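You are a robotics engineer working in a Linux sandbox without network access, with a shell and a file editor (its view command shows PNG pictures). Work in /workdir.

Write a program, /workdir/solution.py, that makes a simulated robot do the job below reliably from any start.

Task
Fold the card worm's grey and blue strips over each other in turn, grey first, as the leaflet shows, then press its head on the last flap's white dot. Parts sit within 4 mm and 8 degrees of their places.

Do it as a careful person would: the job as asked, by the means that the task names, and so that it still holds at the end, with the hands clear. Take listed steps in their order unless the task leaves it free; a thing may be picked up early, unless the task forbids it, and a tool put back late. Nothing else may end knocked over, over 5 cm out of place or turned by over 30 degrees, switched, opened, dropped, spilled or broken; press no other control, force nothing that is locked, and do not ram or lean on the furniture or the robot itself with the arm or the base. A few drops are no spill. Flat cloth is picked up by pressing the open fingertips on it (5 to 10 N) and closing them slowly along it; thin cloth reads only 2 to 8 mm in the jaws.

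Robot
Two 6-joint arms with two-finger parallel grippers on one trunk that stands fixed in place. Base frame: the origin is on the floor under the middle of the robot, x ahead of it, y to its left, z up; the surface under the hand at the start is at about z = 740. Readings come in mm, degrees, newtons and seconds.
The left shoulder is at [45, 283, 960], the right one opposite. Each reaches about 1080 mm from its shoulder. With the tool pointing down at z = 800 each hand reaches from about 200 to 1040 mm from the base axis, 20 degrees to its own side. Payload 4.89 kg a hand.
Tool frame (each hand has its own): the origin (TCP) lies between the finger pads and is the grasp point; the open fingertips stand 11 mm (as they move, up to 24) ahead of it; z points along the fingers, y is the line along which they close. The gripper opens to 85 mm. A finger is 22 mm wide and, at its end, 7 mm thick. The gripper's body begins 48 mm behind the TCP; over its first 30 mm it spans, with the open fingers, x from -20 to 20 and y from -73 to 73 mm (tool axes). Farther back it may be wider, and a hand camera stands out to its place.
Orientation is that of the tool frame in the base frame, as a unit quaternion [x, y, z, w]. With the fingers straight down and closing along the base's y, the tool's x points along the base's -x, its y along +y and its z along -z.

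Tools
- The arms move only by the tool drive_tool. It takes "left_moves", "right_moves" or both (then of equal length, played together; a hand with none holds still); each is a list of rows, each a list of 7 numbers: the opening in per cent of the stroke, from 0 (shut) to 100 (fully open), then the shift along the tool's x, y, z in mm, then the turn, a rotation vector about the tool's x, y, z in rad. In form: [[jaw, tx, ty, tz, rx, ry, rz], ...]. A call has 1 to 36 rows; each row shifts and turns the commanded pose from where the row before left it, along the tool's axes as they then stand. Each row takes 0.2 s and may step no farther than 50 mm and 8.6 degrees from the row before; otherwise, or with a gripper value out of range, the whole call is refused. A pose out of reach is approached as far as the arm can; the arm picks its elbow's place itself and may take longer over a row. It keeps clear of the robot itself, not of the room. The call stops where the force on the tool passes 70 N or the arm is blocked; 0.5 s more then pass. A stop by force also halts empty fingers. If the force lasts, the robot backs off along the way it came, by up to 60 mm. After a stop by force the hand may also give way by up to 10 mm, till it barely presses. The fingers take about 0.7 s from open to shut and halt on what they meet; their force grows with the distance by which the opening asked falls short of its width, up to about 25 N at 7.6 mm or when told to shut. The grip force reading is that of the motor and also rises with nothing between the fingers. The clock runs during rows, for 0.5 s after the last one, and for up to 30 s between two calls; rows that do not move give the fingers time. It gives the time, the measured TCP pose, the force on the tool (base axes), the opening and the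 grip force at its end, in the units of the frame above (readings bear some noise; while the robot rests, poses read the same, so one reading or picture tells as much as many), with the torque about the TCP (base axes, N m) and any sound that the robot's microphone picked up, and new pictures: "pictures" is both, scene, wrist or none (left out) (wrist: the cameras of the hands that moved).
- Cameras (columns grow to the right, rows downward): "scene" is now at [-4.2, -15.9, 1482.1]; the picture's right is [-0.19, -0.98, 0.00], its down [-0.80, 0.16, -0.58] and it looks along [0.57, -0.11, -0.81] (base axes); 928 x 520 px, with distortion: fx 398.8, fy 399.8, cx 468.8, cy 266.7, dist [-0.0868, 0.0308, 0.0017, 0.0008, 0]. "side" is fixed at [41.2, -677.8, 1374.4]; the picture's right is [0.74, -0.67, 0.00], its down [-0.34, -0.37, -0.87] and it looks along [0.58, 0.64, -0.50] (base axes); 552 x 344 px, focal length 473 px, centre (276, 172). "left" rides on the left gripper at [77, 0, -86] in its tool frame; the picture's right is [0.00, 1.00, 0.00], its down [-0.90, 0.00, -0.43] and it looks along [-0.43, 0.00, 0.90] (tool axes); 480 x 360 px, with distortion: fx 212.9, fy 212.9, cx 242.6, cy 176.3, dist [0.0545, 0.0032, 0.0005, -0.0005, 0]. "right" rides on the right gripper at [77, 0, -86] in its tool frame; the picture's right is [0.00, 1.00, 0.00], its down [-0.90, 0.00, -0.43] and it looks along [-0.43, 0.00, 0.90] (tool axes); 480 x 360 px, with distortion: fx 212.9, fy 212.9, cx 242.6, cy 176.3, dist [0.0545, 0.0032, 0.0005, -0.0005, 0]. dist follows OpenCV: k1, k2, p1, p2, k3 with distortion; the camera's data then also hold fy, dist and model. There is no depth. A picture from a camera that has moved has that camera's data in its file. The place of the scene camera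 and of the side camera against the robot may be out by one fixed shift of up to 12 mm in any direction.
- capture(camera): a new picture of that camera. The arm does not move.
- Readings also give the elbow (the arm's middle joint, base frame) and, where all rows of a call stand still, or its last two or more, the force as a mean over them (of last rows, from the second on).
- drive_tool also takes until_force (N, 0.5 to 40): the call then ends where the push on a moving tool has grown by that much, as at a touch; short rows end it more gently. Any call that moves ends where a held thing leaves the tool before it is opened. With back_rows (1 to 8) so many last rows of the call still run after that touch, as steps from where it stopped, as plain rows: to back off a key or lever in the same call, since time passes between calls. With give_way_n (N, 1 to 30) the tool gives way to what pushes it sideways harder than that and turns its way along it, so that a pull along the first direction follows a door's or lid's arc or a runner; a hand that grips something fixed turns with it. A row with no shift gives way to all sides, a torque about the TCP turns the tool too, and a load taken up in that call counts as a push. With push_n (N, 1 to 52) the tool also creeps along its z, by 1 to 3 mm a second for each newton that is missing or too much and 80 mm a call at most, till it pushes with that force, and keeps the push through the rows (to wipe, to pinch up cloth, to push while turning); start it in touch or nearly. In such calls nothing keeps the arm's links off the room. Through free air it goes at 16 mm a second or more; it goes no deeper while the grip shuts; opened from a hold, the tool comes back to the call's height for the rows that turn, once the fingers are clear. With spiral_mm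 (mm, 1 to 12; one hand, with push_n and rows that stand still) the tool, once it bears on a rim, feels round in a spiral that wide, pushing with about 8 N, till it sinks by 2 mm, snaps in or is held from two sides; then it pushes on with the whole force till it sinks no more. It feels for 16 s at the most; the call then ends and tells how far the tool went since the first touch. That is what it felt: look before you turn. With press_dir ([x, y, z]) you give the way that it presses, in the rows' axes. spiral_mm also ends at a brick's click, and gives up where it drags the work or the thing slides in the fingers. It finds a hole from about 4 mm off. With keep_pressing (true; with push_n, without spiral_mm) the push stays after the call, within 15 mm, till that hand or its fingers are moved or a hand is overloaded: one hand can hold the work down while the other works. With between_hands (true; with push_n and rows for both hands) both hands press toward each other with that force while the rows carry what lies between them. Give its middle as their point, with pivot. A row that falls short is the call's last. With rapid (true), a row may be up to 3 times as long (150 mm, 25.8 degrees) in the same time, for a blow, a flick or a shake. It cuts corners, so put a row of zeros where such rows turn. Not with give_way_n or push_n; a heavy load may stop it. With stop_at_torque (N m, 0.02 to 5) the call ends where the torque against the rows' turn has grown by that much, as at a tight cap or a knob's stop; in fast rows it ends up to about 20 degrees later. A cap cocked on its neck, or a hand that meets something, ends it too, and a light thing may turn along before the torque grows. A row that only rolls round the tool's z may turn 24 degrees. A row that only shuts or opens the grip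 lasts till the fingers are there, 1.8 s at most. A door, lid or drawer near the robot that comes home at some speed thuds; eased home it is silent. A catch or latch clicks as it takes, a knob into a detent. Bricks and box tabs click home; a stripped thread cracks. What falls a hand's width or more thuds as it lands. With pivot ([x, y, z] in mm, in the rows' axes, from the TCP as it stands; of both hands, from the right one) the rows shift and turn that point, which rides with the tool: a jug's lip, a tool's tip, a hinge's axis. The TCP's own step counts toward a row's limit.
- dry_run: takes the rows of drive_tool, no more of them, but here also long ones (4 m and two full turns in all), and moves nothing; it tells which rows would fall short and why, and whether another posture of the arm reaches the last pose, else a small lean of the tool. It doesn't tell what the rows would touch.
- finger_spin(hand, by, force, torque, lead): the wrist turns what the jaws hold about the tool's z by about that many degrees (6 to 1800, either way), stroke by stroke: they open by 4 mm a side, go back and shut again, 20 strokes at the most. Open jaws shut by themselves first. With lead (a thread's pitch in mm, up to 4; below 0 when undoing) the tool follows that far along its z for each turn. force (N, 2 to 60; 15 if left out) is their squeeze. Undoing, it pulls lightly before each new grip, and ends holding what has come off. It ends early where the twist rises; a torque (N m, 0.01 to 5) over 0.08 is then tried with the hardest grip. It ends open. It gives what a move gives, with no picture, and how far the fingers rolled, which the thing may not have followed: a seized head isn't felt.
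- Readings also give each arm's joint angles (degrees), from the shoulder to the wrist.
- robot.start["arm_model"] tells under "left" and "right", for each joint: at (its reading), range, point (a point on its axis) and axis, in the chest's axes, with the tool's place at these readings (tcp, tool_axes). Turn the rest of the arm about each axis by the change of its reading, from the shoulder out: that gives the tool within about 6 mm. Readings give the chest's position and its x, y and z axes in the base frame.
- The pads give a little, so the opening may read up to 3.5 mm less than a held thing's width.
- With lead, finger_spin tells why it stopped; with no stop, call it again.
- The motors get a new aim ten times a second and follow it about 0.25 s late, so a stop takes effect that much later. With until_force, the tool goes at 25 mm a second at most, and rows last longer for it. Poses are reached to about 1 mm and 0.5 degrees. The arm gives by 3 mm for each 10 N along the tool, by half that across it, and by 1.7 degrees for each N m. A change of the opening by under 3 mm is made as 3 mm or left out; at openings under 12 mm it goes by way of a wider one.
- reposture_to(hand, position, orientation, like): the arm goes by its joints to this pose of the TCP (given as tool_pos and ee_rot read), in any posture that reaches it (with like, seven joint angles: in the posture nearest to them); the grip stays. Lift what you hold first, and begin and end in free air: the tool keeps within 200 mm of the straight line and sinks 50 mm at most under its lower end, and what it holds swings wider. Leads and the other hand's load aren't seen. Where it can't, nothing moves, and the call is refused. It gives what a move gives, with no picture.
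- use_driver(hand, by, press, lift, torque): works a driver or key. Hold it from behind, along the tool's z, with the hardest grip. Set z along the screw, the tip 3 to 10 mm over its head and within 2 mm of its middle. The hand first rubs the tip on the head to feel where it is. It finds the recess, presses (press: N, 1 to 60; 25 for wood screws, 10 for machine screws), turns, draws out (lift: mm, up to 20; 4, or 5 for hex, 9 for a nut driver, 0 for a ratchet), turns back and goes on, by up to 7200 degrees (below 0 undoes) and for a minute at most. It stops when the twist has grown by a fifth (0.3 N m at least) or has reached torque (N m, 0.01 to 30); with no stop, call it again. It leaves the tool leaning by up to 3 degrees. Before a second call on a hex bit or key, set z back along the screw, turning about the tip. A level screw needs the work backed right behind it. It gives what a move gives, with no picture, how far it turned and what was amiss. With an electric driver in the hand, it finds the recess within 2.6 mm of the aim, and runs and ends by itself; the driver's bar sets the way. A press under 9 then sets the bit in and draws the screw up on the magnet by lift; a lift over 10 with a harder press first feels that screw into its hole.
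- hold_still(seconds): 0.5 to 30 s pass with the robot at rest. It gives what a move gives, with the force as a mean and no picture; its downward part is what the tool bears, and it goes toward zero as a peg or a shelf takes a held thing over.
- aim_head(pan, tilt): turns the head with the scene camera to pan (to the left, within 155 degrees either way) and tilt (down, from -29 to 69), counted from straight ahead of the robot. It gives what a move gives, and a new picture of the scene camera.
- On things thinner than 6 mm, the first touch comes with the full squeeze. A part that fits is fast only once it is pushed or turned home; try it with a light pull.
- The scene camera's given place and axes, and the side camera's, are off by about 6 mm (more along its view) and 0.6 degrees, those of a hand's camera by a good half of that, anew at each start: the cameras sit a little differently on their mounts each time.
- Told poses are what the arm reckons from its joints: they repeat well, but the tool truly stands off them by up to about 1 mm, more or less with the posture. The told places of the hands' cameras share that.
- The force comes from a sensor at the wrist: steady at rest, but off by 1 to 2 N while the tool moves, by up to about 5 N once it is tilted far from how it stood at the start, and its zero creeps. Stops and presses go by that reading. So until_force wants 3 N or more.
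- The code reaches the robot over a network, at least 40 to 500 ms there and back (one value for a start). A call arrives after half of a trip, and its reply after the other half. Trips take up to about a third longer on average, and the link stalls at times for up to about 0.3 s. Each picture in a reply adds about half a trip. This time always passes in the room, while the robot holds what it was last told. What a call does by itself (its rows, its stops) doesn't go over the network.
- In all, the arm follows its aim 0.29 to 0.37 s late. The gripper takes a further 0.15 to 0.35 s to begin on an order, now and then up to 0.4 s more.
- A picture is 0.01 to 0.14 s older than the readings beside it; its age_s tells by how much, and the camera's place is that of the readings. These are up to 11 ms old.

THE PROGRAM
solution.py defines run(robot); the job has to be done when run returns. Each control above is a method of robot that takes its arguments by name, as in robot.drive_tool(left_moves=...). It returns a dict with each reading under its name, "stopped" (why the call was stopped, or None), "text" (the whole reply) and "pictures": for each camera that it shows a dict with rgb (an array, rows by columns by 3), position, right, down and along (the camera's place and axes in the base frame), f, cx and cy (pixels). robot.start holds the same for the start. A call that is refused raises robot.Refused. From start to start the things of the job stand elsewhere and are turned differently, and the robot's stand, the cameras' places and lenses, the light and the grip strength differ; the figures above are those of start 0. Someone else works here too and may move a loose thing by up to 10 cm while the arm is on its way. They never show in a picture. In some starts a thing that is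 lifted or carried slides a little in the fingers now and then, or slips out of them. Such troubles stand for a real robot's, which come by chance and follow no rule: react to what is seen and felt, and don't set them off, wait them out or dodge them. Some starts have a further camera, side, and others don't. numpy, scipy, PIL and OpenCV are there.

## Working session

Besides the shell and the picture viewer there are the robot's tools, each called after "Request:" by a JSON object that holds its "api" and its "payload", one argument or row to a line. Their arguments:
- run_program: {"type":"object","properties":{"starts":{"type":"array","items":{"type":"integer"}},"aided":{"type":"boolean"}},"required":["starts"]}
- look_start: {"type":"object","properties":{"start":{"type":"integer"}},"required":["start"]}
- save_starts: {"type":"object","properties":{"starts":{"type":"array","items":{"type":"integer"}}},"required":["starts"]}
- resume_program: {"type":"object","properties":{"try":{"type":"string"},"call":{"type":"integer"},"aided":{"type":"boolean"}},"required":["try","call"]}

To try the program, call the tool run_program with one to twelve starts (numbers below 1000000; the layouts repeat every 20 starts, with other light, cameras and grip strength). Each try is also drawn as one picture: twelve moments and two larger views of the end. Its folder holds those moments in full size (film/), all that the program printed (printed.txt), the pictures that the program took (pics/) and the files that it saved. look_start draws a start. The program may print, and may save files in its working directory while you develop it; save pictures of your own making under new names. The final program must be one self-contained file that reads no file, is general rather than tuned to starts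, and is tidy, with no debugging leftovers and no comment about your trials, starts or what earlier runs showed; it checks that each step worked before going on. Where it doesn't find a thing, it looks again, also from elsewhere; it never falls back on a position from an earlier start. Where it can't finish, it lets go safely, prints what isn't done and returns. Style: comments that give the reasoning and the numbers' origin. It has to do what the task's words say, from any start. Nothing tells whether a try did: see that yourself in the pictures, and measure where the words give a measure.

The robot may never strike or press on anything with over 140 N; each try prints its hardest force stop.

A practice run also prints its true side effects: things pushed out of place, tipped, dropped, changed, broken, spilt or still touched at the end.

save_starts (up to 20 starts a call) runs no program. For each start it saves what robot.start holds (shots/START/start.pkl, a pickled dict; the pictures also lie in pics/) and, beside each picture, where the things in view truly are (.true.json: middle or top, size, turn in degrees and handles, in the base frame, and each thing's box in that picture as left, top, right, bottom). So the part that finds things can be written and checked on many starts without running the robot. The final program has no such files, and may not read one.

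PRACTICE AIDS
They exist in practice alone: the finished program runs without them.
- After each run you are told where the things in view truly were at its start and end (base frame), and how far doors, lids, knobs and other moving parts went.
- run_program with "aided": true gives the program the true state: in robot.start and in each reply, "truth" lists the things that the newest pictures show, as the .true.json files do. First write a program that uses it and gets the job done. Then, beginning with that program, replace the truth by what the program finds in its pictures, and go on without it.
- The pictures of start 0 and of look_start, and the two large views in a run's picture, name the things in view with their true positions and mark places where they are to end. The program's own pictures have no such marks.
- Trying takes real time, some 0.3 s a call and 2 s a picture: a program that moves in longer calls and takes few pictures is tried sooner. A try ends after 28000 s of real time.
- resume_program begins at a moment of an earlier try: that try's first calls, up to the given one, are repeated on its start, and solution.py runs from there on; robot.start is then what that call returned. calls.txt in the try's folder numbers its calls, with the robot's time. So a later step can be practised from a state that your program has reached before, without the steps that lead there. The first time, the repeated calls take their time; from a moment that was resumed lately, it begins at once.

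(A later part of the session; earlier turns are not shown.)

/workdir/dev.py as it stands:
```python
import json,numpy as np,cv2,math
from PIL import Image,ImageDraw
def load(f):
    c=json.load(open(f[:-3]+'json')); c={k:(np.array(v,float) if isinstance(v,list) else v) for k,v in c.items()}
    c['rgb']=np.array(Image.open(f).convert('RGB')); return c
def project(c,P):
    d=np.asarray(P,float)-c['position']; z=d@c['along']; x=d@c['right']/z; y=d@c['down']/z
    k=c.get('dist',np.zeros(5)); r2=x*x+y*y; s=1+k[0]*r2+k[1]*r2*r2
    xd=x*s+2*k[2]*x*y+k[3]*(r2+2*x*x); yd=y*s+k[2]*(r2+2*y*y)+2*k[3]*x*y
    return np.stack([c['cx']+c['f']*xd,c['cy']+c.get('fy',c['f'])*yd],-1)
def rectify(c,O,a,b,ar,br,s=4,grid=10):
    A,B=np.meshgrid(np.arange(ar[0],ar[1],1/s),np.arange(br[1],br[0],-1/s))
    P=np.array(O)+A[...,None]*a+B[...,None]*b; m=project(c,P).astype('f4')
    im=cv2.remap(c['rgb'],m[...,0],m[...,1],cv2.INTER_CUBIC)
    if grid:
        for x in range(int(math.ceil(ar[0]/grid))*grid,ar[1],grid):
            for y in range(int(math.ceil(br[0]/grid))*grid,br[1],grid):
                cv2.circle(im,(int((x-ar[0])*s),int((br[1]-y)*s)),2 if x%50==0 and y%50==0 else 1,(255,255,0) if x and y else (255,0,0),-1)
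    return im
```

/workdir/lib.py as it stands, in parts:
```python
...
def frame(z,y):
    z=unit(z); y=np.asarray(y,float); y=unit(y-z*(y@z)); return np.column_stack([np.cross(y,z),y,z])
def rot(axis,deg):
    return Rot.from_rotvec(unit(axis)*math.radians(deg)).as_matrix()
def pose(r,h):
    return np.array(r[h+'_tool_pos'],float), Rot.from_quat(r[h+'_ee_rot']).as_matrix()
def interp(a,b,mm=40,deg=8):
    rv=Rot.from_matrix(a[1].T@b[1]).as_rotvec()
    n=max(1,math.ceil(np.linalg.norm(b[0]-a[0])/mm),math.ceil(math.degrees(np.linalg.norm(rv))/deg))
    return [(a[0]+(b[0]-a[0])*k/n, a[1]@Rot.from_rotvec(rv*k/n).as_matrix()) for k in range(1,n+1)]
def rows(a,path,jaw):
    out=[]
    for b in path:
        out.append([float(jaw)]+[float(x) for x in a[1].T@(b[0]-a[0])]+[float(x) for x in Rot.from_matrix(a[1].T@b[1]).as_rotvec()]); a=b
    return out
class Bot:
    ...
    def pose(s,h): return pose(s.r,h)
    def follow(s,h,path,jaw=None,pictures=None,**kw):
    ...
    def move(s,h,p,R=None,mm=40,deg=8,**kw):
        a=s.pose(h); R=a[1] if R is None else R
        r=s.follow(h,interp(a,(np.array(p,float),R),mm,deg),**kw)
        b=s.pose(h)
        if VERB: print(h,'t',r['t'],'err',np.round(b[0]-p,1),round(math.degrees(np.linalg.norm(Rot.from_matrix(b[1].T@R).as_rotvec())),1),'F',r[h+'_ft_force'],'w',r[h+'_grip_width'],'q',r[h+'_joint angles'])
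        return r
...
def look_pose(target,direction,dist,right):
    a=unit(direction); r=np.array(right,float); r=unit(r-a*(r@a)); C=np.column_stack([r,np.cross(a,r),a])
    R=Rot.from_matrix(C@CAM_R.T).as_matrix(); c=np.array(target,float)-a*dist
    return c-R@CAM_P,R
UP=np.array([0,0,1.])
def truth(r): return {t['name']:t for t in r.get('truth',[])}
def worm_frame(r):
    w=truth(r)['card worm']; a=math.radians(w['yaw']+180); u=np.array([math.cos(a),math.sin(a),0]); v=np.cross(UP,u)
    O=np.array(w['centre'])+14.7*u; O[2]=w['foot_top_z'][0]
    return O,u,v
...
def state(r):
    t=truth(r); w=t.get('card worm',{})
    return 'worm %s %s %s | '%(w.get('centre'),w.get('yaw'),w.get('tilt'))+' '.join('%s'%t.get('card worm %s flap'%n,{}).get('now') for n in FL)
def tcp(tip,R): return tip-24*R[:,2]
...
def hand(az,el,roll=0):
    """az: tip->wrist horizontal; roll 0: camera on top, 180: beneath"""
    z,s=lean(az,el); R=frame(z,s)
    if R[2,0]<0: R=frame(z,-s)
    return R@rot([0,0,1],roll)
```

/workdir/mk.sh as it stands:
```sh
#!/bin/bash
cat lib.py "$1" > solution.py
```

Request:
{"api": "run_program", "payload": {
  "starts": [9],
  "aided": true
}}

```text
start 9: the program ran to its end; ended at 133 s after 76 calls; force stops 0; side effects: worm card is still touched; worm card grey3 is still touched; worm card grey4 is still touched; picture: runs/008_start9/film.png
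truly, at the start (base frame, mm): card worm middle [469.0, -77.0, 762.0], turned -86.0 degrees; worm head middle [371.0, 79.0, 772.0], turned 98.0 degrees; concertina leaflet middle [669.0, -19.0, 882.0], turned -86.0 degrees; blue tape gun middle [564.0, 327.0, 769.0], turned 5.0 degrees; card worm last grey flap middle [455.0, 126.0, 766.0], turned to -0.0 degrees (shut -180.0, open 0.0); card worm third grey flap middle [459.0, 72.0, 769.0], turned to -0.0 degrees (shut 180.0, open 0.0); card worm second grey flap middle [462.0, 27.0, 771.0], turned to -0.6 degrees (shut -180.0, open 0.0); card worm first grey flap middle [465.0, -18.0, 773.0], turned to -2.1 degrees (shut 180.0, open 0.0); concertina project board middle [511.0, -29.0, 744.0], turned -86.0 degrees; card worm first blue flap middle [423.0, -66.0, 774.0], turned to -0.5 degrees (shut 180.0, open 0.0); card worm second blue flap middle [378.0, -69.0, 773.0], turned to -0.0 degrees (shut -180.0, open 0.0)
truly, at the end (base frame, mm): card worm middle [470.0, -77.0, 762.0], turned -86.0 degrees; worm head middle [372.0, 79.0, 772.0], turned 98.0 degrees; card worm second grey flap middle [470.0, -72.0, 819.0], turned to -85.2 degrees (shut -180.0, open 0.0); card worm first grey flap middle [469.0, -60.0, 786.0], turned to 153.6 degrees (shut 180.0, open 0.0); card worm first blue flap middle [424.0, -66.0, 773.0], turned to -0.8 degrees (shut 180.0, open 0.0); card worm third grey flap middle [468.0, -55.0, 860.0], turned to -2.8 degrees (shut 180.0, open 0.0); concertina project board middle [512.0, -29.0, 744.0], turned -86.0 degrees; card worm second blue flap middle [379.0, -69.0, 773.0], turned to -0.1 degrees (shut -180.0, open 0.0); card worm last grey flap middle [467.0, -32.0, 910.0],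 turned to -0.8 degrees (shut -180.0, open 0.0); card worm third blue flap middle [322.0, -73.0, 772.0], turned to -0.0 degrees (shut 180.0, open 0.0); concertina leaflet middle [670.0, -18.0, 882.0], turned -86.0 degrees; blue tape gun middle [564.0, 327.0, 769.0], turned 5.0 degrees
truly, parts that move: card worm last grey flap turns from -180 (shut) to 0 (open) degrees: -0 at the start, -1.6 to -0 on the way, -0.8 at the end; card worm third grey flap turns from 180 (shut) to 0 (open) degrees: -0 at the start, -8.4 to 0.2 on the way, -2.8 at the end; card worm second grey flap turns from -180 (shut) to 0 (open) degrees: -0.6 at the start, -112.7 to -0.1 on the way, -85.2 at the end; card worm first grey flap turns from 180 (shut) to 0 (open) degrees: -2.1 at the start, -2.2 to 184 on the way, 153.6 at the end; card worm first blue flap turns from 180 (shut) to 0 (open) degrees: -0.5 at the start, -0.8 to -0.5 on the way, -0.8 at the end; card worm second blue flap turns from -180 (shut) to 0 (open) degrees: -0 at the start, -0.1 to -0 on the way, -0.1 at the end; brown carton right bottom flap turns from 90 (shut) to 0 (open) degrees: -0 at the start, -0 to -0 on the way, -0 at the end; card worm third blue flap turns from 180 (shut) to 0 (open) degrees: -0 at the start, -0 to -0 on the way, -0 at the end
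[22.7, 27.4, 0.0, 95.0, 105.5, 84.0, -162.1] [508.2, -59.8, 868.1] [508.29253536 -59.51650237 867.82535639]
[508.3, -59.4, 786.9]
# worm [469.0, -77.0, 762.0] -86.0 0 | -2.2 -0.8 -0.7 -0.1 -0.0 -0.0 -0.0
# 10 worm [470.0, -77.0, 765.0] -86.0 5 | 24.1 -0.7 -0.5 -0.1 -0.1 -0.0 -0.0 [-0.7, 0.4, 1.7] [-1.3, -0.7, 12.9]
# 40 worm [470.0, -77.0, 765.0] -86.0 4 | 59.2 -0.7 -0.1 -0.1 0.2 -0.0 -0.0 [-2.1, 0.9, 2.8] [-2.0, -1.2, 15.5]
# 90 worm [471.0, -77.0, 766.0] -86.0 6 | 103.2 -0.7 -17.9 -0.1 -1.9 -0.0 -0.0 [-0.6, 1.4, 1.9] [-2.4, -1.6, 15.4]
# 160 worm [470.0, -77.0, 763.0] -86.0 2 | 179.9 -0.7 -107.4 -0.1 -8.4 -0.0 -1.6 [-2.5, 0.9, 2.6] [-3.0, -1.4, 15.4]
#press 8 25 86.0 0 | 184.0 -0.8 -112.0 -0.1 -5.3 -0.0 -1.4 [0.1, 3.4, 26.0] []
#free 86.0 0 | 104.8 -0.8 -61.9 -0.1 -1.6 -0.0 -1.3
#press 16 2 86.0 0 | 180.6 -0.8 -109.6 -0.1 -4.5 -0.0 -1.0 [0.2, 0.1, 3.7] []
#free 86.0 0 | 103.9 -0.8 -62.4 -0.1 -1.6 -0.0 -1.0
#press 16 5 86.0 0 | 181.5 -0.8 -110.6 -0.1 -4.3 -0.0 -0.9 [0.5, 0.3, 5.1] []
#free 86.0 0 | 103.5 -0.8 -62.8 -0.1 -1.6 -0.0 -0.9
#press 16 8 86.0 0 | 184.0 -0.8 -112.5 -0.1 -4.6 -0.0 -0.9 [0.4, 0.9, 7.2] []
#free 86.0 0 | 104.3 -0.8 -63.2 -0.1 -1.5 -0.0 -0.9
#press 16 12 86.0 0 | 184.0 -0.8 -112.6 -0.1 -4.5 -0.0 -0.9 [0.2, 1.7, 13.0] []
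#free 86.0 0 | 104.3 -0.8 -60.7 -0.1 -1.5 -0.0 -0.8
#press 16 16 86.0 0 | 184.0 -0.8 -112.7 -0.1 -4.5 -0.0 -0.8 [-2.5, 2.6, 16.0] []
#free 86.0 0 | 153.6 -0.8 -85.2 -0.1 -2.8 -0.0 -0.8
#press 16 22 86.0 0 | 184.0 -0.8 -112.7 -0.1 -4.5 -0.0 -0.8 [0.1, 3.2, 22.9] []
#free 86.0 0 | 153.6 -0.8 -85.2 -0.1 -2.8 -0.0 -0.8
#press 16 30 86.0 0 | 184.0 -0.8 -112.7 -0.1 -4.5 -0.0 -0.8 [0.5, 1.7, 29.7] []
#free 86.0 0 | 153.6 -0.8 -85.2 -0.1 -2.8 -0.0 -0.8
#press 16 45 86.0 0 | 184.0 -0.8 -112.7 -0.1 -4.5 -0.0 -0.8 [-4.0, 6.4, 45.2] []
#free 86.0 0 | 153.6 -0.8 -85.2 -0.1 -2.8 -0.0 -0.8
```

```bash
cd /workdir
cat > e1.py <<'EOF'
def run(robot):
    b=Bot(robot)
    O,u,v=worm_frame(robot.start)
    D=frame([0,0,-1],[0,1,0])
    b.move('left',[400,250,1000],D,jaw=0)
    b.move('right',[400,-330,1000],D,jaw=0)
    d=u; s=v; H=O+22.5*d+UP*26
    Rr=hand(-s,72,180)
    hold=O-33*s+UP*16+d*5
    b.move('right',tcp(hold+UP*150-u*50+v*50,D),D@rot([0,0,1],-90),deg=8)
    b.move('right',tcp(hold+UP*80,Rr),Rr,deg=8)
    b.move('right',tcp(hold+UP*14,Rr),Rr)
    r=b.move('right',tcp(hold-UP*10,Rr),Rr,mm=2,until_force=4); print(r['right_tool_pos'])
    r=robot.drive_tool(right_moves=[[0,0,0,0,0,0,0]]*8,push_n=14,press_dir=list(Rr.T@-UP),keep_pressing=True,pictures='both'); b.r=r
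    def e(a): return d*math.cos(math.radians(a))+UP*math.sin(math.radians(a))
    R=hand(s,32,0)
    p0=O+d*68+s*36+UP*11
    b.move('left',tcp(p0+UP*90,R),R)
    b.move('left',tcp(p0,R),R,mm=20)
    print(b.r['left_joint angles'],b.r['left_tool_pos'],tcp(p0,R))
    p0=p0-s*14
    r=b.move('left',tcp(p0,R),R,mm=10,pictures='both'); print('#',state(r))
    a0=-20
    for a1 in (10,40,90,160):
        path=[]
        for a in np.linspace(a0,a1,1+int((a1-a0)/6+1))[1:]:
            rr=np.interp(a,[-20,10,40,160],[48,44,34,30])
            path.append((tcp(H+e(a)*rr+s*np.interp(a,[-20,20,160],[22,14,10]),R),R))
        r=b.follow('left',path,pictures='both'); print('#',a1,state(r),r['left_ft_force'],r['right_ft_force']); a0=a1
    for x,F,ss in ((11,25,8),(26,25,8),(18,25,8),(18,25,-5),(18,25,-18)):
        b.move('left',tcp(O+UP*45+d*x+s*ss,R),R,mm=10)
        r=b.move('left',tcp(O+UP*15+d*x+s*ss,R),mm=2,until_force=3)
        if F>2: b.r=robot.drive_tool(left_moves=[[0,0,0,0,0,0,0]]*12,push_n=F,press_dir=list(R.T@-UP),keep_pressing=True)
        r=robot.capture(camera='scene'); print('#press',x,F,state(r)[33:],b.r['left_ft_force'],[l for l in b.r['text'].split('\n') if 'sound' in l or 'hear' in l])
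        b.move('left',tcp(O+UP*50+d*x+s*8,R),R,mm=10)
        r=b.move('left',tcp(H+UP*40+d*15+s*12,R),mm=10,pictures='both'); print('#free',state(r)[33:])
        b.move('left',tcp(H+UP*30-d*15+s*12,R),R,mm=10)
    robot.hold_still(seconds=30); r=robot.capture(camera='scene'); print('#later',state(r)[33:])
EOF
./mk.sh e1.py
```

```text
(no output)
```

Request:
{"api": "run_program", "payload": {
  "starts": [9],
  "aided": true
}}

```text
start 9: the program ran to its end; ended at 108 s after 51 calls; force stops 0; side effects: worm card is still touched; picture: runs/009_start9/film.png
truly, at the start (base frame, mm): card worm middle [469.0, -77.0, 762.0], turned -86.0 degrees; worm head middle [371.0, 79.0, 772.0], turned 98.0 degrees; concertina leaflet middle [669.0, -19.0, 882.0], turned -86.0 degrees; blue tape gun middle [564.0, 327.0, 769.0], turned 5.0 degrees; card worm last grey flap middle [455.0, 126.0, 766.0], turned to -0.0 degrees (shut -180.0, open 0.0); card worm third grey flap middle [459.0, 72.0, 769.0], turned to -0.0 degrees (shut 180.0, open 0.0); card worm second grey flap middle [462.0, 27.0, 771.0], turned to -0.6 degrees (shut -180.0, open 0.0); card worm first grey flap middle [465.0, -18.0, 773.0], turned to -2.1 degrees (shut 180.0, open 0.0); concertina project board middle [511.0, -29.0, 744.0], turned -86.0 degrees; card worm first blue flap middle [423.0, -66.0, 774.0], turned to -0.5 degrees (shut 180.0, open 0.0); card worm second blue flap middle [378.0, -69.0, 773.0], turned to -0.0 degrees (shut -180.0, open 0.0)
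truly, at the end (base frame, mm): card worm middle [470.0, -77.0, 762.0], turned -85.0 degrees; worm head middle [372.0, 79.0, 772.0], turned 98.0 degrees; card worm first blue flap middle [424.0, -66.0, 773.0], turned to -0.5 degrees (shut 180.0, open 0.0); concertina project board middle [512.0, -29.0, 744.0], turned -86.0 degrees; card worm first grey flap middle [465.0, -18.0, 772.0], turned to -3.4 degrees (shut 180.0, open 0.0); card worm second blue flap middle [379.0, -70.0, 773.0], turned to -0.0 degrees (shut -180.0, open 0.0); card worm second grey flap middle [462.0, 27.0, 769.0], turned to -0.6 degrees (shut -180.0, open 0.0); card worm third blue flap middle [322.0, -74.0, 772.0], turned to -0.0 degrees (shut 180.0, open 0.0); card worm third grey flap middle [458.0, 72.0, 766.0], turned to -0.0 degrees (shut 180.0, open 0.0); concertina leaflet middle [670.0, -18.0, 882.0], turned -86.0 degrees; card worm last grey flap middle [454.0, 126.0, 762.0], turned to -0.0 degrees (shut -180.0, open 0.0); blue tape gun middle [564.0, 327.0, 769.0], turned 5.0 degrees
truly, parts that move: card worm last grey flap turns from -180 (shut) to 0 (open) degrees: -0 at the start, -0 to -0 on the way, -0 at the end; card worm third grey flap turns from 180 (shut) to 0 (open) degrees: -0 at the start, -0 to -0 on the way, -0 at the end; card worm second grey flap turns from -180 (shut) to 0 (open) degrees: -0.6 at the start, -0.6 to -0.6 on the way, -0.6 at the end; card worm first grey flap turns from 180 (shut) to 0 (open) degrees: -2.1 at the start, -3.4 to -2.1 on the way, -3.4 at the end; card worm first blue flap turns from 180 (shut) to 0 (open) degrees: -0.5 at the start, -0.5 to -0.5 on the way, -0.5 at the end; card worm second blue flap turns from -180 (shut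) to 0 (open) degrees: -0 at the start, -0 to -0 on the way, -0 at the end; brown carton right bottom flap turns from 90 (shut) to 0 (open) degrees: -0 at the start, -0 to -0 on the way, -0 at the end; card worm third blue flap turns from 180 (shut) to 0 (open) degrees: -0 at the start, -0 to -0 on the way, -0 at the end
[507.9, -54.2, 793.5]
[54.7, 47.0, 0.0, 126.0, 212.4, 136.6, -138.9] [407.3, 2.2, 796.0] [407.01525877   1.56754963 772.71806234]
# worm [469.0, -77.0, 762.0] -86.0 0 | -2.1 -0.5 -0.6 -0.0 -0.0 -0.0 -0.0
# 10 worm [469.0, -77.0, 762.0] -86.0 0 | -2.1 -0.5 -0.6 -0.0 -0.0 -0.0 -0.0 [-0.8, 0.4, 2.7] [-3.8, -0.5, 13.5]
# 40 worm [469.0, -77.0, 762.0] -86.0 0 | -2.1 -0.5 -0.6 -0.0 -0.0 -0.0 -0.0 [-0.6, 0.2, 2.4] [-3.7, -0.5, 13.2]
# 90 worm [469.0, -77.0, 762.0] -86.0 0 | -2.1 -0.5 -0.6 -0.0 -0.0 -0.0 -0.0 [-0.5, 0.4, 2.8] [-4.0, -0.4, 13.2]
# 160 worm [469.0, -77.0, 762.0] -86.0 0 | -2.1 -0.5 -0.6 -0.0 -0.0 -0.0 -0.0 [-0.6, 0.3, 3.1] [-3.7, -0.5, 13.4]
#press 11 25 0 | -2.1 -0.5 -0.6 -0.0 -0.0 -0.0 -0.0 [0.6, 1.9, 20.9] []
#free 0 | -2.1 -0.5 -0.6 -0.0 -0.0 -0.0 -0.0
#press 26 25 0 | -3.2 -0.5 -0.6 -0.0 -0.0 -0.0 -0.0 [-2.9, 1.9, 15.0] []
#free 0 | -3.4 -0.5 -0.6 -0.0 -0.0 -0.0 -0.0
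#press 18 25 0 | -3.4 -0.5 -0.6 -0.0 -0.0 -0.0 -0.0 [-0.2, 0.9, 16.1] []
#free 0 | -3.4 -0.5 -0.6 -0.0 -0.0 -0.0 -0.0
#press 18 25 0 | -3.4 -0.5 -0.6 -0.0 -0.0 -0.0 -0.0 [-3.2, 2.7, 24.3] []
#free 0 | -3.4 -0.5 -0.6 -0.0 -0.0 -0.0 -0.0
#press 18 25 0 | -3.4 -0.5 -0.6 -0.0 -0.0 -0.0 -0.0 [0.7, 1.5, 24.9] []
#free 0 | -3.4 -0.5 -0.6 -0.0 -0.0 -0.0 -0.0
#later 0 | -3.4 -0.5 -0.6 -0.0 -0.0 -0.0 -0.0
```

```bash
cd /workdir; cat > e1.py <<'EOF'
def run(robot):
    b=Bot(robot)
    D=frame([0,0,-1],[0,1,0])
    b.move('left',[400,250,1000],D,jaw=0)
    b.move('right',[400,-330,1000],D,jaw=0)
    P=np.array([407,2,773.])
    R=hand([-1,-0.07,0],32,0)
    path=interp(b.pose('left'),(P+UP*90,R),60,12)+interp((P+UP*90,R),(P,R),20)
    r=robot.dry_run(left_moves=rows(b.pose('left'),path,0)); print(r.keys(),r['text'])
    b.move('left',[400,120,900],D)
    p,R=look_pose([400,120,1000],[0,1,0.0],300,[1,0,0])
    if R[2,2]>0: p,R=look_pose([400,120,1000],[0,1,0.0],300,[-1,0,0])
    b.move('right',p,R,jaw=100)
    robot.capture(camera='right')
    b.move('left',[400,120,900],D@rot([0,0,1],90))
    robot.capture(camera='right')
    print(b.pose('left'))
EOF
./mk.sh e1.py
```

```text
(no output)
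```

Request:
{"api": "run_program", "payload": {
  "starts": [9]
}}

```text
start 9: the program ran to its end; ended at 12 s after 8 calls; force stops 0; side effects: none; picture: runs/010_start9/film.png
truly, at the start (base frame, mm): card worm middle [469.0, -77.0, 762.0], turned -86.0 degrees; worm head middle [371.0, 79.0, 772.0], turned 98.0 degrees; concertina leaflet middle [669.0, -19.0, 882.0], turned -86.0 degrees; blue tape gun middle [564.0, 327.0, 769.0], turned 5.0 degrees; card worm last grey flap middle [455.0, 126.0, 766.0], turned to -0.0 degrees (shut -180.0, open 0.0); card worm third grey flap middle [459.0, 72.0, 769.0], turned to -0.0 degrees (shut 180.0, open 0.0); card worm second grey flap middle [462.0, 27.0, 771.0], turned to -0.6 degrees (shut -180.0, open 0.0); card worm first grey flap middle [465.0, -18.0, 773.0], turned to -2.1 degrees (shut 180.0, open 0.0); concertina project board middle [511.0, -29.0, 744.0], turned -86.0 degrees; card worm first blue flap middle [423.0, -66.0, 774.0], turned to -0.5 degrees (shut 180.0, open 0.0); card worm second blue flap middle [378.0, -69.0, 773.0], turned to -0.0 degrees (shut -180.0, open 0.0)
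truly, at the end (base frame, mm): card worm middle [469.0, -77.0, 762.0], turned -86.0 degrees; worm head middle [371.0, 79.0, 772.0], turned 98.0 degrees; card worm last grey flap middle [455.0, 126.0, 766.0], turned to -0.0 degrees (shut -180.0, open 0.0); card worm third grey flap middle [459.0, 72.0, 769.0], turned to -0.0 degrees (shut 180.0, open 0.0); card worm second grey flap middle [462.0, 27.0, 771.0], turned to -0.6 degrees (shut -180.0, open 0.0); card worm first grey flap middle [465.0, -18.0, 773.0], turned to -2.1 degrees (shut 180.0, open 0.0); card worm first blue flap middle [423.0, -66.0, 774.0], turned to -0.5 degrees (shut 180.0, open 0.0); card worm second blue flap middle [378.0, -69.0, 773.0], turned to -0.0 degrees (shut -180.0, open 0.0); concertina project board middle [511.0, -29.0, 744.0], turned -86.0 degrees; card worm third blue flap middle [321.0, -73.0, 773.0], turned to -0.0 degrees (shut 180.0, open 0.0); concertina leaflet middle [669.0, -19.0, 882.0], turned -86.0 degrees; blue tape gun middle [564.0, 327.0, 769.0], turned 5.0 degrees; brown carton right bottom flap middle [450.0, 535.0, 745.0], turned to -0.0 degrees (shut 90.0, open 0.0)
truly, parts that move: card worm last grey flap turns from -180 (shut) to 0 (open) degrees: -0 at the start, -0 to -0 on the way, -0 at the end; card worm third grey flap turns from 180 (shut) to 0 (open) degrees: -0 at the start, -0 to -0 on the way, -0 at the end; card worm second grey flap turns from -180 (shut) to 0 (open) degrees: -0.6 at the start, -0.6 to -0.6 on the way, -0.6 at the end; card worm first grey flap turns from 180 (shut) to 0 (open) degrees: -2.1 at the start, -2.1 to -2.1 on the way, -2.1 at the end; card worm first blue flap turns from 180 (shut) to 0 (open) degrees: -0.5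 at the start, -0.5 to -0.5 on the way, -0.5 at the end; card worm second blue flap turns from -180 (shut) to 0 (open) degrees: -0 at the start, -0 to -0 on the way, -0 at the end; brown carton right bottom flap turns from 90 (shut) to 0 (open) degrees: -0 at the start, -0 to -0 on the way, -0 at the end; card worm third blue flap turns from 180 (shut) to 0 (open) degrees: -0 at the start, -0 to -0 on the way, -0 at the end
dict_keys(['stopped', 'text', 'left hand would fall short', 'pictures']) left hand would fall short: row 19, 20 (row 19: the arm would meet the robot's body; short by 6.0 mm and 0.0 degrees; no clear posture reaches the last pose from here; it does with the tool turned by [8.0, 1.0, 13.0] degrees about the base axes)
(array([400.3, 120.2, 900.4]), array([[ 0.00282885,  0.999996  ,  0.        ],
       [ 0.999996  , -0.00282885,  0.        ],
       [ 0.        ,  0.        , -1.        ]]))
```

```bash
cd /workdir; ls runs/010_start9/pics/*right.png; python3 -c "
from dev import *
import glob
fs=sorted(glob.glob('runs/010_start9/pics/*right.png'))[1:]
ims=[rectify(load(f),[400,120,900],np.array([1,0,0]),np.array([0,0,1]),(-150,150),(-40,310),2.5) for f in fs]
Image.fromarray((255*(np.hstack(ims)/255)**0.5).astype('u1')).save('/tmp/c.png')
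"
```

```text
runs/010_start9/pics/000_right.png
runs/010_start9/pics/007_right.png
runs/010_start9/pics/010_right.png
```

View /tmp/c.png

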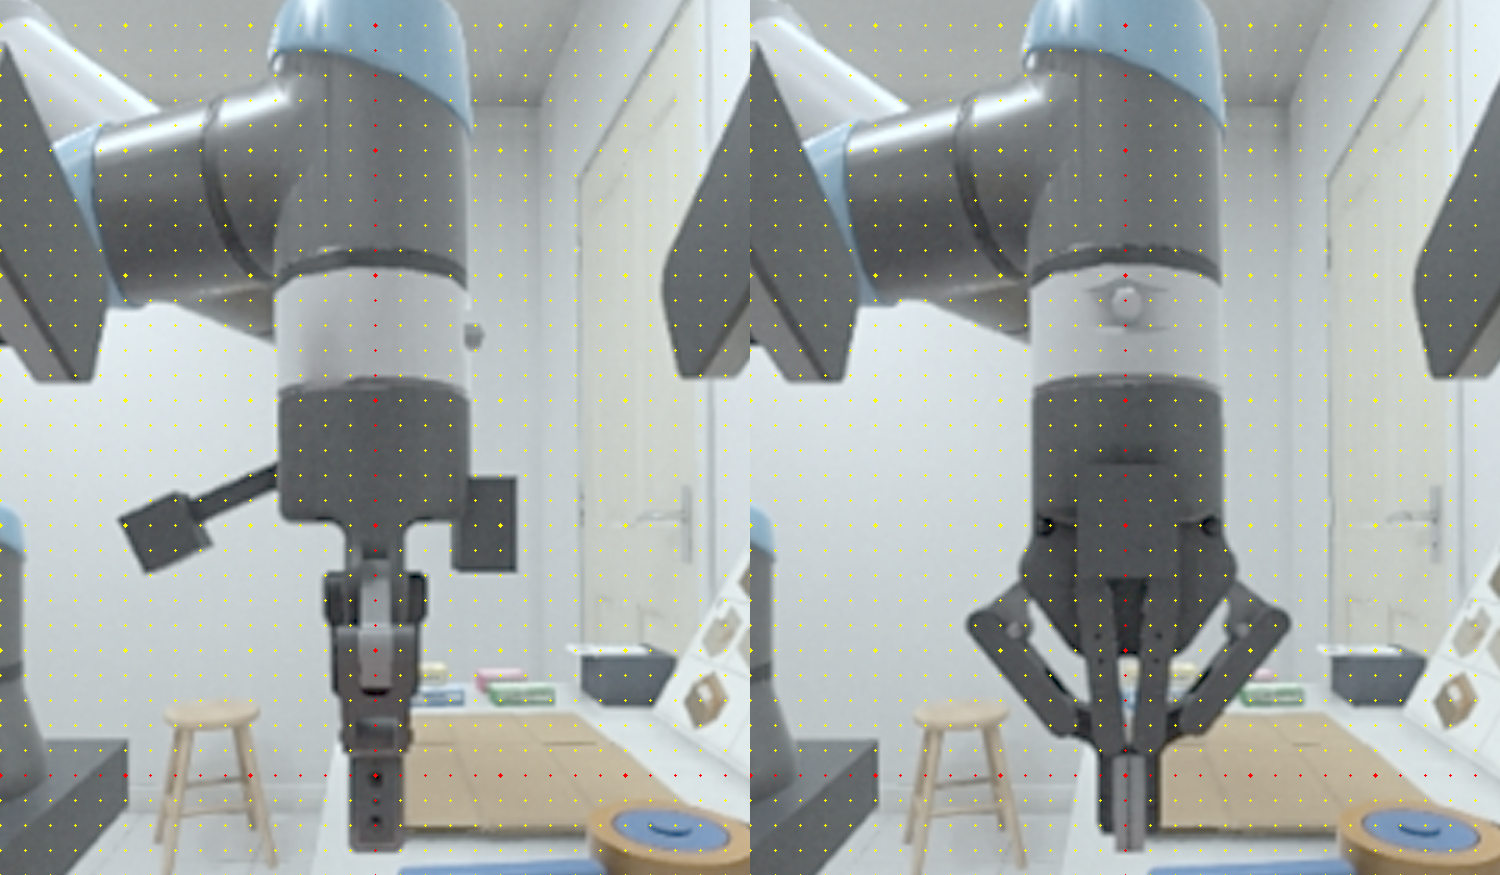

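```bash
cd /workdir
cat >> lib.py <<'EOF'
class Kin:
    def __init__(s,start,h):
        m=start['arm_model'][h]; c=np.array(start['chest position']); A=np.array(start['chest axes']).T
        k=[0,1,3,4,5,6]
        s.at=np.array(m['at'])[k]; s.lim=np.array(m['range'])[k]; s.pt=np.array(m['point'])[k]@A.T+c; s.ax=np.array(m['axis'])[k]@A.T
        s.p0=A@m['tcp']+c; s.R0=A@np.array(m['tool_axes']).T
    def fk(s,q):
        R=np.eye(3); t=np.zeros(3); P=[]; W=[]
        for i in range(6):
            P.append(R@s.pt[i]+t); W.append(R@s.ax[i])
            Q=rot(W[-1],q[i]-s.at[i]); R=Q@R; t=Q@(t-P[-1])+P[-1]
        return R@s.p0+t,R@s.R0,np.array(P),np.array(W)
    def ik(s,q,p,R):
        q=np.array(q,float)
        for _ in range(30):
            p1,R1,P,W=s.fk(q); e=np.r_[p-p1,200*Rot.from_matrix(R@R1.T).as_rotvec()]
            if np.abs(e).max()<0.05: return q
            J=np.vstack([np.cross(W,p1-P).T,200*W.T]); dq=np.linalg.solve(J.T@J+25*np.eye(6),J.T@e)
            q+=np.degrees(dq)*min(1,0.3/np.abs(dq).max())
        return None
EOF
cat > k1.py <<'EOF'
from lib import *
import pickle
st=pickle.load(open('shots/9/start.pkl','rb'))
np.set_printoptions(precision=0,suppress=True,linewidth=200)
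for O in ([340,0],[340,-80],[420,0],[505,0]):
  for h,azs in (('left',(135,45)),('right',(-135,-45))):
    K=Kin(st,h)
    for az in azs:
        a=np.array([math.cos(math.radians(az)),math.sin(math.radians(az)),0])
        for roll in (90,):
            R=hand(a,42,roll); p=tcp(np.array(O+[760])+a*25,R)
            q=K.at; p0,R0,_,_=K.fk(q)
            for pp,RR in interp((p0,R0),(p,R)): q=K.ik(q,pp,RR)
            print(O,h,az,roll,q,'w1',K.fk(q)[2][3],K.fk(q)[2][4],'el',K.fk(q)[2][2])
EOF
python3 k1.py
```

```text
[340, 0] left 135 90 [ 37.  50. 150. 248.  84.  85.] w1 [206. 299. 864.] [129. 198. 864.] el [ 316.  215. 1231.]
[340, 0] left 45 90 [ 16.  30. 121. 122.  50. -40.] w1 [447. 304. 986.] [413. 181. 986.] el [ 263.  355. 1328.]
[340, 0] right -135 90 [ 37.  50. 150. 248.  84. -95.] w1 [ 206. -299.  864.] [ 129. -198.  864.] el [ 316. -215. 1231.]
[340, 0] right -45 90 [ 16.  30. 121. 122.  50. 140.] w1 [ 447. -304.  986.] [ 413. -181.  986.] el [ 263. -355. 1328.]
[340, -80] left 135 90 [ 49.  46. 139. 233.  93.  92.] w1 [234. 212. 864.] [138. 128. 864.] el [ 257.  185. 1254.]
[340, -80] left 45 90 [ 24.  35. 114. 127.  46. -30.] w1 [464. 231. 975.] [413. 115. 975.] el [ 278.  315. 1309.]
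[340, -80] right -135 90 [  19.   65.  161.  271.   71. -108.] w1 [ 156. -380.  868.] [ 115. -260.  868.] el [ 423. -291. 1140.]
[340, -80] right -45 90 [  6.  26. 126. 117.  55. 130.] w1 [ 430. -373.  995.] [ 416. -246.  995.] el [ 246. -393. 1341.]
[420, 0] left 135 90 [ 29.  47. 144. 238.  78.  79.] w1 [263. 302. 865.] [202. 190. 865.] el [ 330.  265. 1250.]
[420, 0] left 45 90 [ 14.  36. 108. 114.  51. -42.] w1 [523. 301. 988.] [493. 178. 988.] el [ 299.  355. 1305.]
[420, 0] right -135 90 [  29.   47.  144.  238.   78. -101.] w1 [ 263. -302.  865.] [ 202. -190.  865.] el [ 330. -265. 1250.]
[420, 0] right -45 90 [ 14.  36. 108. 114.  51. 138.] w1 [ 523. -301.  988.] [ 493. -178.  988.] el [ 299. -355. 1305.]
[505, 0] left 135 90 [ 22.  45. 136. 227.  73.  74.] w1 [331. 301. 866.] [283. 184. 866.] el [ 338.  299. 1258.]
[505, 0] left 45 90 [ 12.  43.  94. 105.  52. -44.] w1 [605. 299. 990.] [579. 175. 990.] el [ 340.  354. 1273.]
[505, 0] right -135 90 [  22.   45.  136.  227.   73. -106.] w1 [ 331. -301.  867.] [ 283. -184.  867.] el [ 337. -299. 1259.]
[505, 0] right -45 90 [ 12.  43.  94. 105.  52. 136.] w1 [ 605. -299.  990.] [ 579. -175.  990.] el [ 340. -355. 1273.]
```

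```bash
cd /workdir
cat > e1.py <<'EOF'
def az(a): return np.array([math.cos(math.radians(a)),math.sin(math.radians(a)),0.])
class Arm:
    def __init__(s,b,h): s.b=b; s.h=h; s.cmd=b.pose(h); s.jaw=100
    def drive(s,path,jaw=None,**kw):
        if jaw is not None: s.jaw=jaw
        rr=rows(s.cmd,path,s.jaw)
        for i in range(0,len(rr),36):
            r=s.b.r=s.b.robot.drive_tool(**{s.h+'_moves':rr[i:i+36]},**kw)
            if r['stopped']:
                if 'asked' not in r['stopped']: print('STOP',s.h,r['stopped'][:150])
                s.cmd=s.b.pose(s.h); return r
        s.cmd=path[-1]
        e=np.linalg.norm(s.b.pose(s.h)[0]-s.cmd[0])
        if e>2.5: print('off',s.h,round(e,1),r[s.h+'_joint angles'],r[s.h+'_ft_force'],[l for l in r['text'].split('\n') if 'short' in l])
        return r
    def go(s,*pts,mm=40,**kw):
        path=[]; a=s.cmd
        for p in pts:
            bb=(np.array(p[0],float),p[1]) if isinstance(p,tuple) else (np.array(p,float),a[1])
            path+=interp(a,bb,mm); a=bb
        return s.drive(path,**kw)
    def grip(s,jaw): return s.drive([s.cmd],jaw=jaw)
    def sync(s): s.cmd=s.b.pose(s.h)
    def touch(s,depth,F=4): return s.go(s.cmd[0]-UP*depth,mm=2,until_force=F)
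    def press(s,F,n=8,keep=True):
        r=s.b.r=s.b.robot.drive_tool(**{s.h+'_moves':[[s.jaw,0,0,0,0,0,0]]*n},push_n=F,press_dir=list(s.cmd[1].T@-UP),keep_pressing=keep); return r
    def lift(s,vec):
        s.b.r=s.b.robot.drive_tool(**{s.h+'_moves':rows(s.cmd,interp(s.cmd,(s.cmd[0]+vec,s.cmd[1]),10),s.jaw)}); s.sync()
def down(y): return frame([0,0,-1],y)
EL=42
def fold(b,arms,O,u,k,see):
    d=rot(UP,90*k)@u; s=np.cross(UP,d)
    F,Hd=(arms['left'],arms['right']) if s[1]>0 else (arms['right'],arms['left'])
    R=hand(s,EL,90 if F.h=='left' else -90); Rh=hand(-s,EL,90 if Hd.h=='left' else -90)
    hz=25.5+2*k   # hinge height
    H=O+22.5*d+UP*hz
    def e(a): return d*math.cos(math.radians(a))+UP*math.sin(math.radians(a))
    hold=O-29*s+UP*17.2
    if k%4==3: hold=hold-8*s
    if k%2==0: hold=hold+5*u
    Hd.go((tcp(hold-s*70+UP*110,Rh),Rh),jaw=0)
    # stage A: lower finger of the open jaw
    up=R[:,1]*np.sign(R[2,1])
    def open_tcp(p): return p+42.5*up-11*R[:,2]   # p: inner corner of lower finger's tip
    p0=O+d*68+s*30+UP*(hz-17.5)
    F.go((open_tcp(p0+s*60+UP*90),R),jaw=100)
    Hd.go(tcp(hold-s*12+UP*30,Rh),tcp(hold-s*4+UP*8,Rh),tcp(hold+UP*4,Rh),mm=25)
    Hd.touch(12); zt=b.pose(Hd.h)[0][2]-tcp(hold,Rh)[2]; Hd.press(14)
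    F.go(open_tcp(p0+UP*30),open_tcp(p0),mm=25)
    F.go(open_tcp(p0-s*20),mm=10); see('in')
    F.go(open_tcp(p0-s*20+UP*20),open_tcp(p0-s*20+UP*38-d*10),open_tcp(p0-s*20+UP*46-d*18),mm=6); see('A')
    F.go(open_tcp(p0+s*25+UP*46-d*14),mm=15); see('A free')
    p1=H+d*38+UP*0
    F.go(tcp(p1+s*45+UP*10,R),jaw=0); F.grip(0)
    F.go(tcp(p1+s*45-UP*0,R),tcp(p1+s*9,R),mm=15); see('B in')
    F.drive([(tcp(H+e(a)*np.interp(a,[0,90,150],[38,34,24])+s*9,R),R) for a in range(6,151,8)]); see('B')
    F.go(tcp(O+d*14+s*9+UP*(hz+13),R),mm=8)
    F.touch(14); zf=b.pose(F.h)[0][2]-tcp(O+UP*(hz+2.5+5.2),R)[2]; r=F.press(28,10); see('press %.1f %.1f %s'%(zt,zf,r[F.h+'_ft_force']))
    F.lift(UP*30+s*10); F.go(tcp(O+s*100+UP*130,R)); see('free')
    Hd.lift(UP*15-s*15); Hd.go(tcp(hold-s*70+UP*110,Rh))
def run(robot):
    b=Bot(robot); arms={h:Arm(b,h) for h in('left','right')}; L,Rt=arms['left'],arms['right']
    def see(tag):
        r=robot.capture(camera='scene'); print('#',tag,state(r)[5:].replace('.0,',',').replace('-0.0','0')); return r
    O,u,v=worm_frame(robot.start); T=truth(robot.start)
    D=down([0,1,0])
    L.go(([400,300,1000],D)); Rt.go(([400,-330,1000],D))
    hp=np.array(T['worm head']['centre']); hp[2]=749+26
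    W=np.array([T['concertina leaflet']['centre'][0]-96.5-175,-15,749])
    Rt.go(hp+UP*100,hp,jaw=75); Rt.grip(0); print('head w',b.r['right_grip_width'])
    pk=np.array([W[0],-215,hp[2]]); Rt.go(hp+UP*60,pk+UP*60,pk+UP*0.5,mm=25); Rt.grip(75); Rt.go(pk+UP*80,jaw=100)
    G=down(-v) if Rt.cmd[1][:,1]@v<0 else down(v)
    G=down(-v)
    g=O-42*u+UP*19
    Rt.go((g+UP*80,G),g+UP*20); Rt.go(g,mm=10); print(b.r['right_joint angles']); Rt.grip(0); print('leaf w',b.r['right_grip_width']); see('grip')
    u2=az(135); v2=np.cross(UP,u2); g2=W-42*u2+UP*19
    Rt.go(g+UP*4,(g2+UP*4,down(-v2)),g2,mm=10); see('carried'); Rt.grip(100); Rt.go(g2+UP*100); Rt.go(([400,-250,950],D))
    r=see('moved'); print(W)
    for k in range(2):
        O,u,v=worm_frame(r); print('FOLD',k+1)
        fold(b,arms,O,u,k,see); r=see('end')
EOF
./mk.sh e1.py
```

```text
(no output)
```

Request:
{"api": "run_program", "payload": {
  "starts": [9],
  "aided": true
}}

```text
start 9: the program ran to its end; ended at 103 s after 73 calls; force stops 0; side effects: none; picture: runs/011_start9/film.png
truly, at the start (base frame, mm): card worm middle [469.0, -77.0, 762.0], turned -86.0 degrees; worm head middle [371.0, 79.0, 772.0], turned 98.0 degrees; concertina leaflet middle [669.0, -19.0, 882.0], turned -86.0 degrees; blue tape gun middle [564.0, 327.0, 769.0], turned 5.0 degrees; card worm last grey flap middle [455.0, 126.0, 766.0], turned to -0.0 degrees (shut -180.0, open 0.0); card worm third grey flap middle [459.0, 72.0, 769.0], turned to -0.0 degrees (shut 180.0, open 0.0); card worm second grey flap middle [462.0, 27.0, 771.0], turned to -0.6 degrees (shut -180.0, open 0.0); card worm first grey flap middle [465.0, -18.0, 773.0], turned to -2.1 degrees (shut 180.0, open 0.0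); concertina project board middle [511.0, -29.0, 744.0], turned -86.0 degrees; card worm first blue flap middle [423.0, -66.0, 774.0], turned to -0.5 degrees (shut 180.0, open 0.0); card worm second blue flap middle [378.0, -69.0, 773.0], turned to -0.0 degrees (shut -180.0, open 0.0)
truly, at the end (base frame, mm): card worm middle [417.0, -19.0, 762.0], turned -45.0 degrees; worm head middle [398.0, -215.0, 772.0], turned 98.0 degrees; card worm last grey flap middle [465.0, -67.0, 905.0], turned to 1.7 degrees (shut -180.0, open 0.0); card worm third grey flap middle [440.0, -42.0, 863.0], turned to -0.2 degrees (shut 180.0, open 0.0); card worm second grey flap middle [419.0, -22.0, 828.0], turned to 2.5 degrees (shut -180.0, open 0.0); card worm first grey flap middle [399.0, -2.0, 793.0], turned to 127.2 degrees (shut 180.0, open 0.0); card worm first blue flap middle [375.0, -40.0, 768.0], turned to -14.2 degrees (shut 180.0, open 0.0); concertina project board middle [511.0, -30.0, 744.0], turned -86.0 degrees; card worm second blue flap middle [344.0, -72.0, 761.0], turned to 9.1 degrees (shut -180.0, open 0.0); card worm third blue flap middle [304.0, -112.0, 756.0], turned to 1.0 degrees (shut 180.0, open 0.0); concertina leaflet middle [669.0, -19.0, 882.0], turned -86.0 degrees; blue tape gun middle [564.0, 327.0, 769.0], turned 5.0 degrees
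truly, parts that move: card worm last grey flap turns from -180 (shut) to 0 (open) degrees: -0 at the start, -0.1 to 1.7 on the way, 1.7 at the end; card worm third grey flap turns from 180 (shut) to 0 (open) degrees: -0 at the start, -2.7 to 1 on the way, -0.2 at the end; card worm second grey flap turns from -180 (shut) to 0 (open) degrees: -0.6 at the start, -1.4 to 2.7 on the way, 2.5 at the end; card worm first grey flap turns from 180 (shut) to 0 (open) degrees: -2.1 at the start, -2.1 to 184 on the way, 127.2 at the end; card worm first blue flap turns from 180 (shut) to 0 (open) degrees: -0.5 at the start, -30 to -0.5 on the way, -14.2 at the end; card worm second blue flap turns from -180 (shut) to 0 (open) degrees: -0 at the start, -0.5 to 27.8 on the way, 9.1 at the end; brown carton right bottom flap turns from 90 (shut) to 0 (open) degrees: -0 at the start, -0 to -0 on the way, -0 at the end; brown carton back bottom flap turns from 90 (shut) to 0 (open) degrees: 0 at the start, 0 to 0 on the way, 0 at the end
s the arm can: row 3 (row 3: the arm would meet the robot's body; short by 27.0 mm and 0.0 degrees)"]
# free [406, -22, 762.0] -53.0 0 | 123.0 -1.5 0.9 -0.4 0.8 0 -0.1
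# end [406, -22, 762.0] -53.0 0 | 122.6 -1.5 0.9 -0.4 0.8 0 -0.1
FOLD 2
off left 12.8 [13.5, 9.7, 0.0, 159.1, 206.1, 57.5, 54.5] [-1.4, -0.5, 0.4] ["left hand out of reach, approached as far as the arm can: row 11 (row 11: the arm would meet the robot's body; short by 13.0 mm and 7.0 degrees)"]
off right 63.5 [24.1, 19.9, 0.0, 160.2, 225.9, 74.5, 75.7] [0.3, -1.9, 1.8] ["right hand out of reach, approached as far as the arm can: row 1 (row 1: the arm would meet the robot's body; short by 6.0 mm and 7.0 degrees)"]
off left 8.4 [23.3, 43.3, 0.0, 145.9, 230.7, 63.7, 63.2] [-1.6, -0.2, 0.7] []
off right 27.4 [28.6, 44.7, 0.0, 148.2, 239.2, 77.9, 78.8] [-2.1, -5.0, 8.0] []
off right 46.3 [29.7, 42.9, 0.0, 145.5, 234.2, 78.9, 79.3] [-5.0, -13.3, 10.3] []
# in [414, -20, 762.0] -49.0 0 | 133.7 -30.0 1.2 27.8 -0.1 2.3 -0.1
off right 46.4 [26.4, 33.3, 0.0, 147.1, 226.7, 76.1, 77.3] [0.6, -1.8, 1.5] []
# A [414, -21, 762.0] -49.0 0 | 135.4 -14.3 1.2 10.8 -0.1 1.2 -0.1
off right 17.9 [24.1, 34.2, 0.0, 154.2, 234.3, 74.4, 75.7] [0.8, -2.2, 1.7] []
# A free [414, -21, 762.0] -49.0 0 | 135.7 -14.3 1.2 10.8 -0.1 1.2 -0.1
off right 52.6 [23.1, 49.6, 0.0, 156.5, 251.8, 73.9, 74.9] [0.9, -2.1, 1.9] []
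off right 52.7 [23.2, 49.6, 0.0, 156.5, 251.8, 73.9, 74.9] [0.7, -2.0, 1.6] []
off right 31.7 [23.2, 49.6, 0.0, 156.5, 251.8, 73.9, 74.9] [0.9, -2.1, 1.8] ["right hand out of reach, approached as far as the arm can: row 1 (row 1: the arm would meet the robot's body; short by 10.0 mm and 0.0 degrees)"]
# B in [414, -22, 762.0] -49.0 0 | 136.3 -14.5 1.2 9.1 -0.1 1.1 -0.1
off right 97.7 [9.6, 45.7, 0.0, 158.6, 246.2, 64.5, 64.4] [-0.3, -2.1, 1.8] []
# B [414, -22, 762.0] -49.0 0 | 136.4 -14.5 1.2 9.1 -0.1 1.1 -0.1
off right 81.9 [12.5, 45.6, 0.0, 158.4, 247.0, 66.4, 66.7] [1.0, -2.2, 1.6] []
off right 82.6 [12.4, 46.2, 0.0, 158.4, 247.5, 66.4, 66.7] [0.7, -2.1, 1.4] []
# press -1.1 2.8 [0.8, -2.1, 1.7] [414, -22, 762.0] -49.0 0 | 136.2 -14.5 1.2 9.1 -0.1 1.0 -0.1
# free [416, -21, 762.0] -46.0 0 | 131.7 -14.3 2.7 9.1 -2.7 1.0 1.7
off left 18.3 [15.4, 16.4, 0.0, 159.5, 214.1, 58.7, 56.5] [-1.5, -0.6, 0.3] ["left hand out of reach, approached as far as the arm can: row 3 (row 3: the arm would meet the robot's body; short by 19.0 mm and 0.0 degrees)"]
# end [417, -19, 762.0] -45.0 0 | 127.2 -14.2 2.5 9.1 -0.2 1.0 1.7
```

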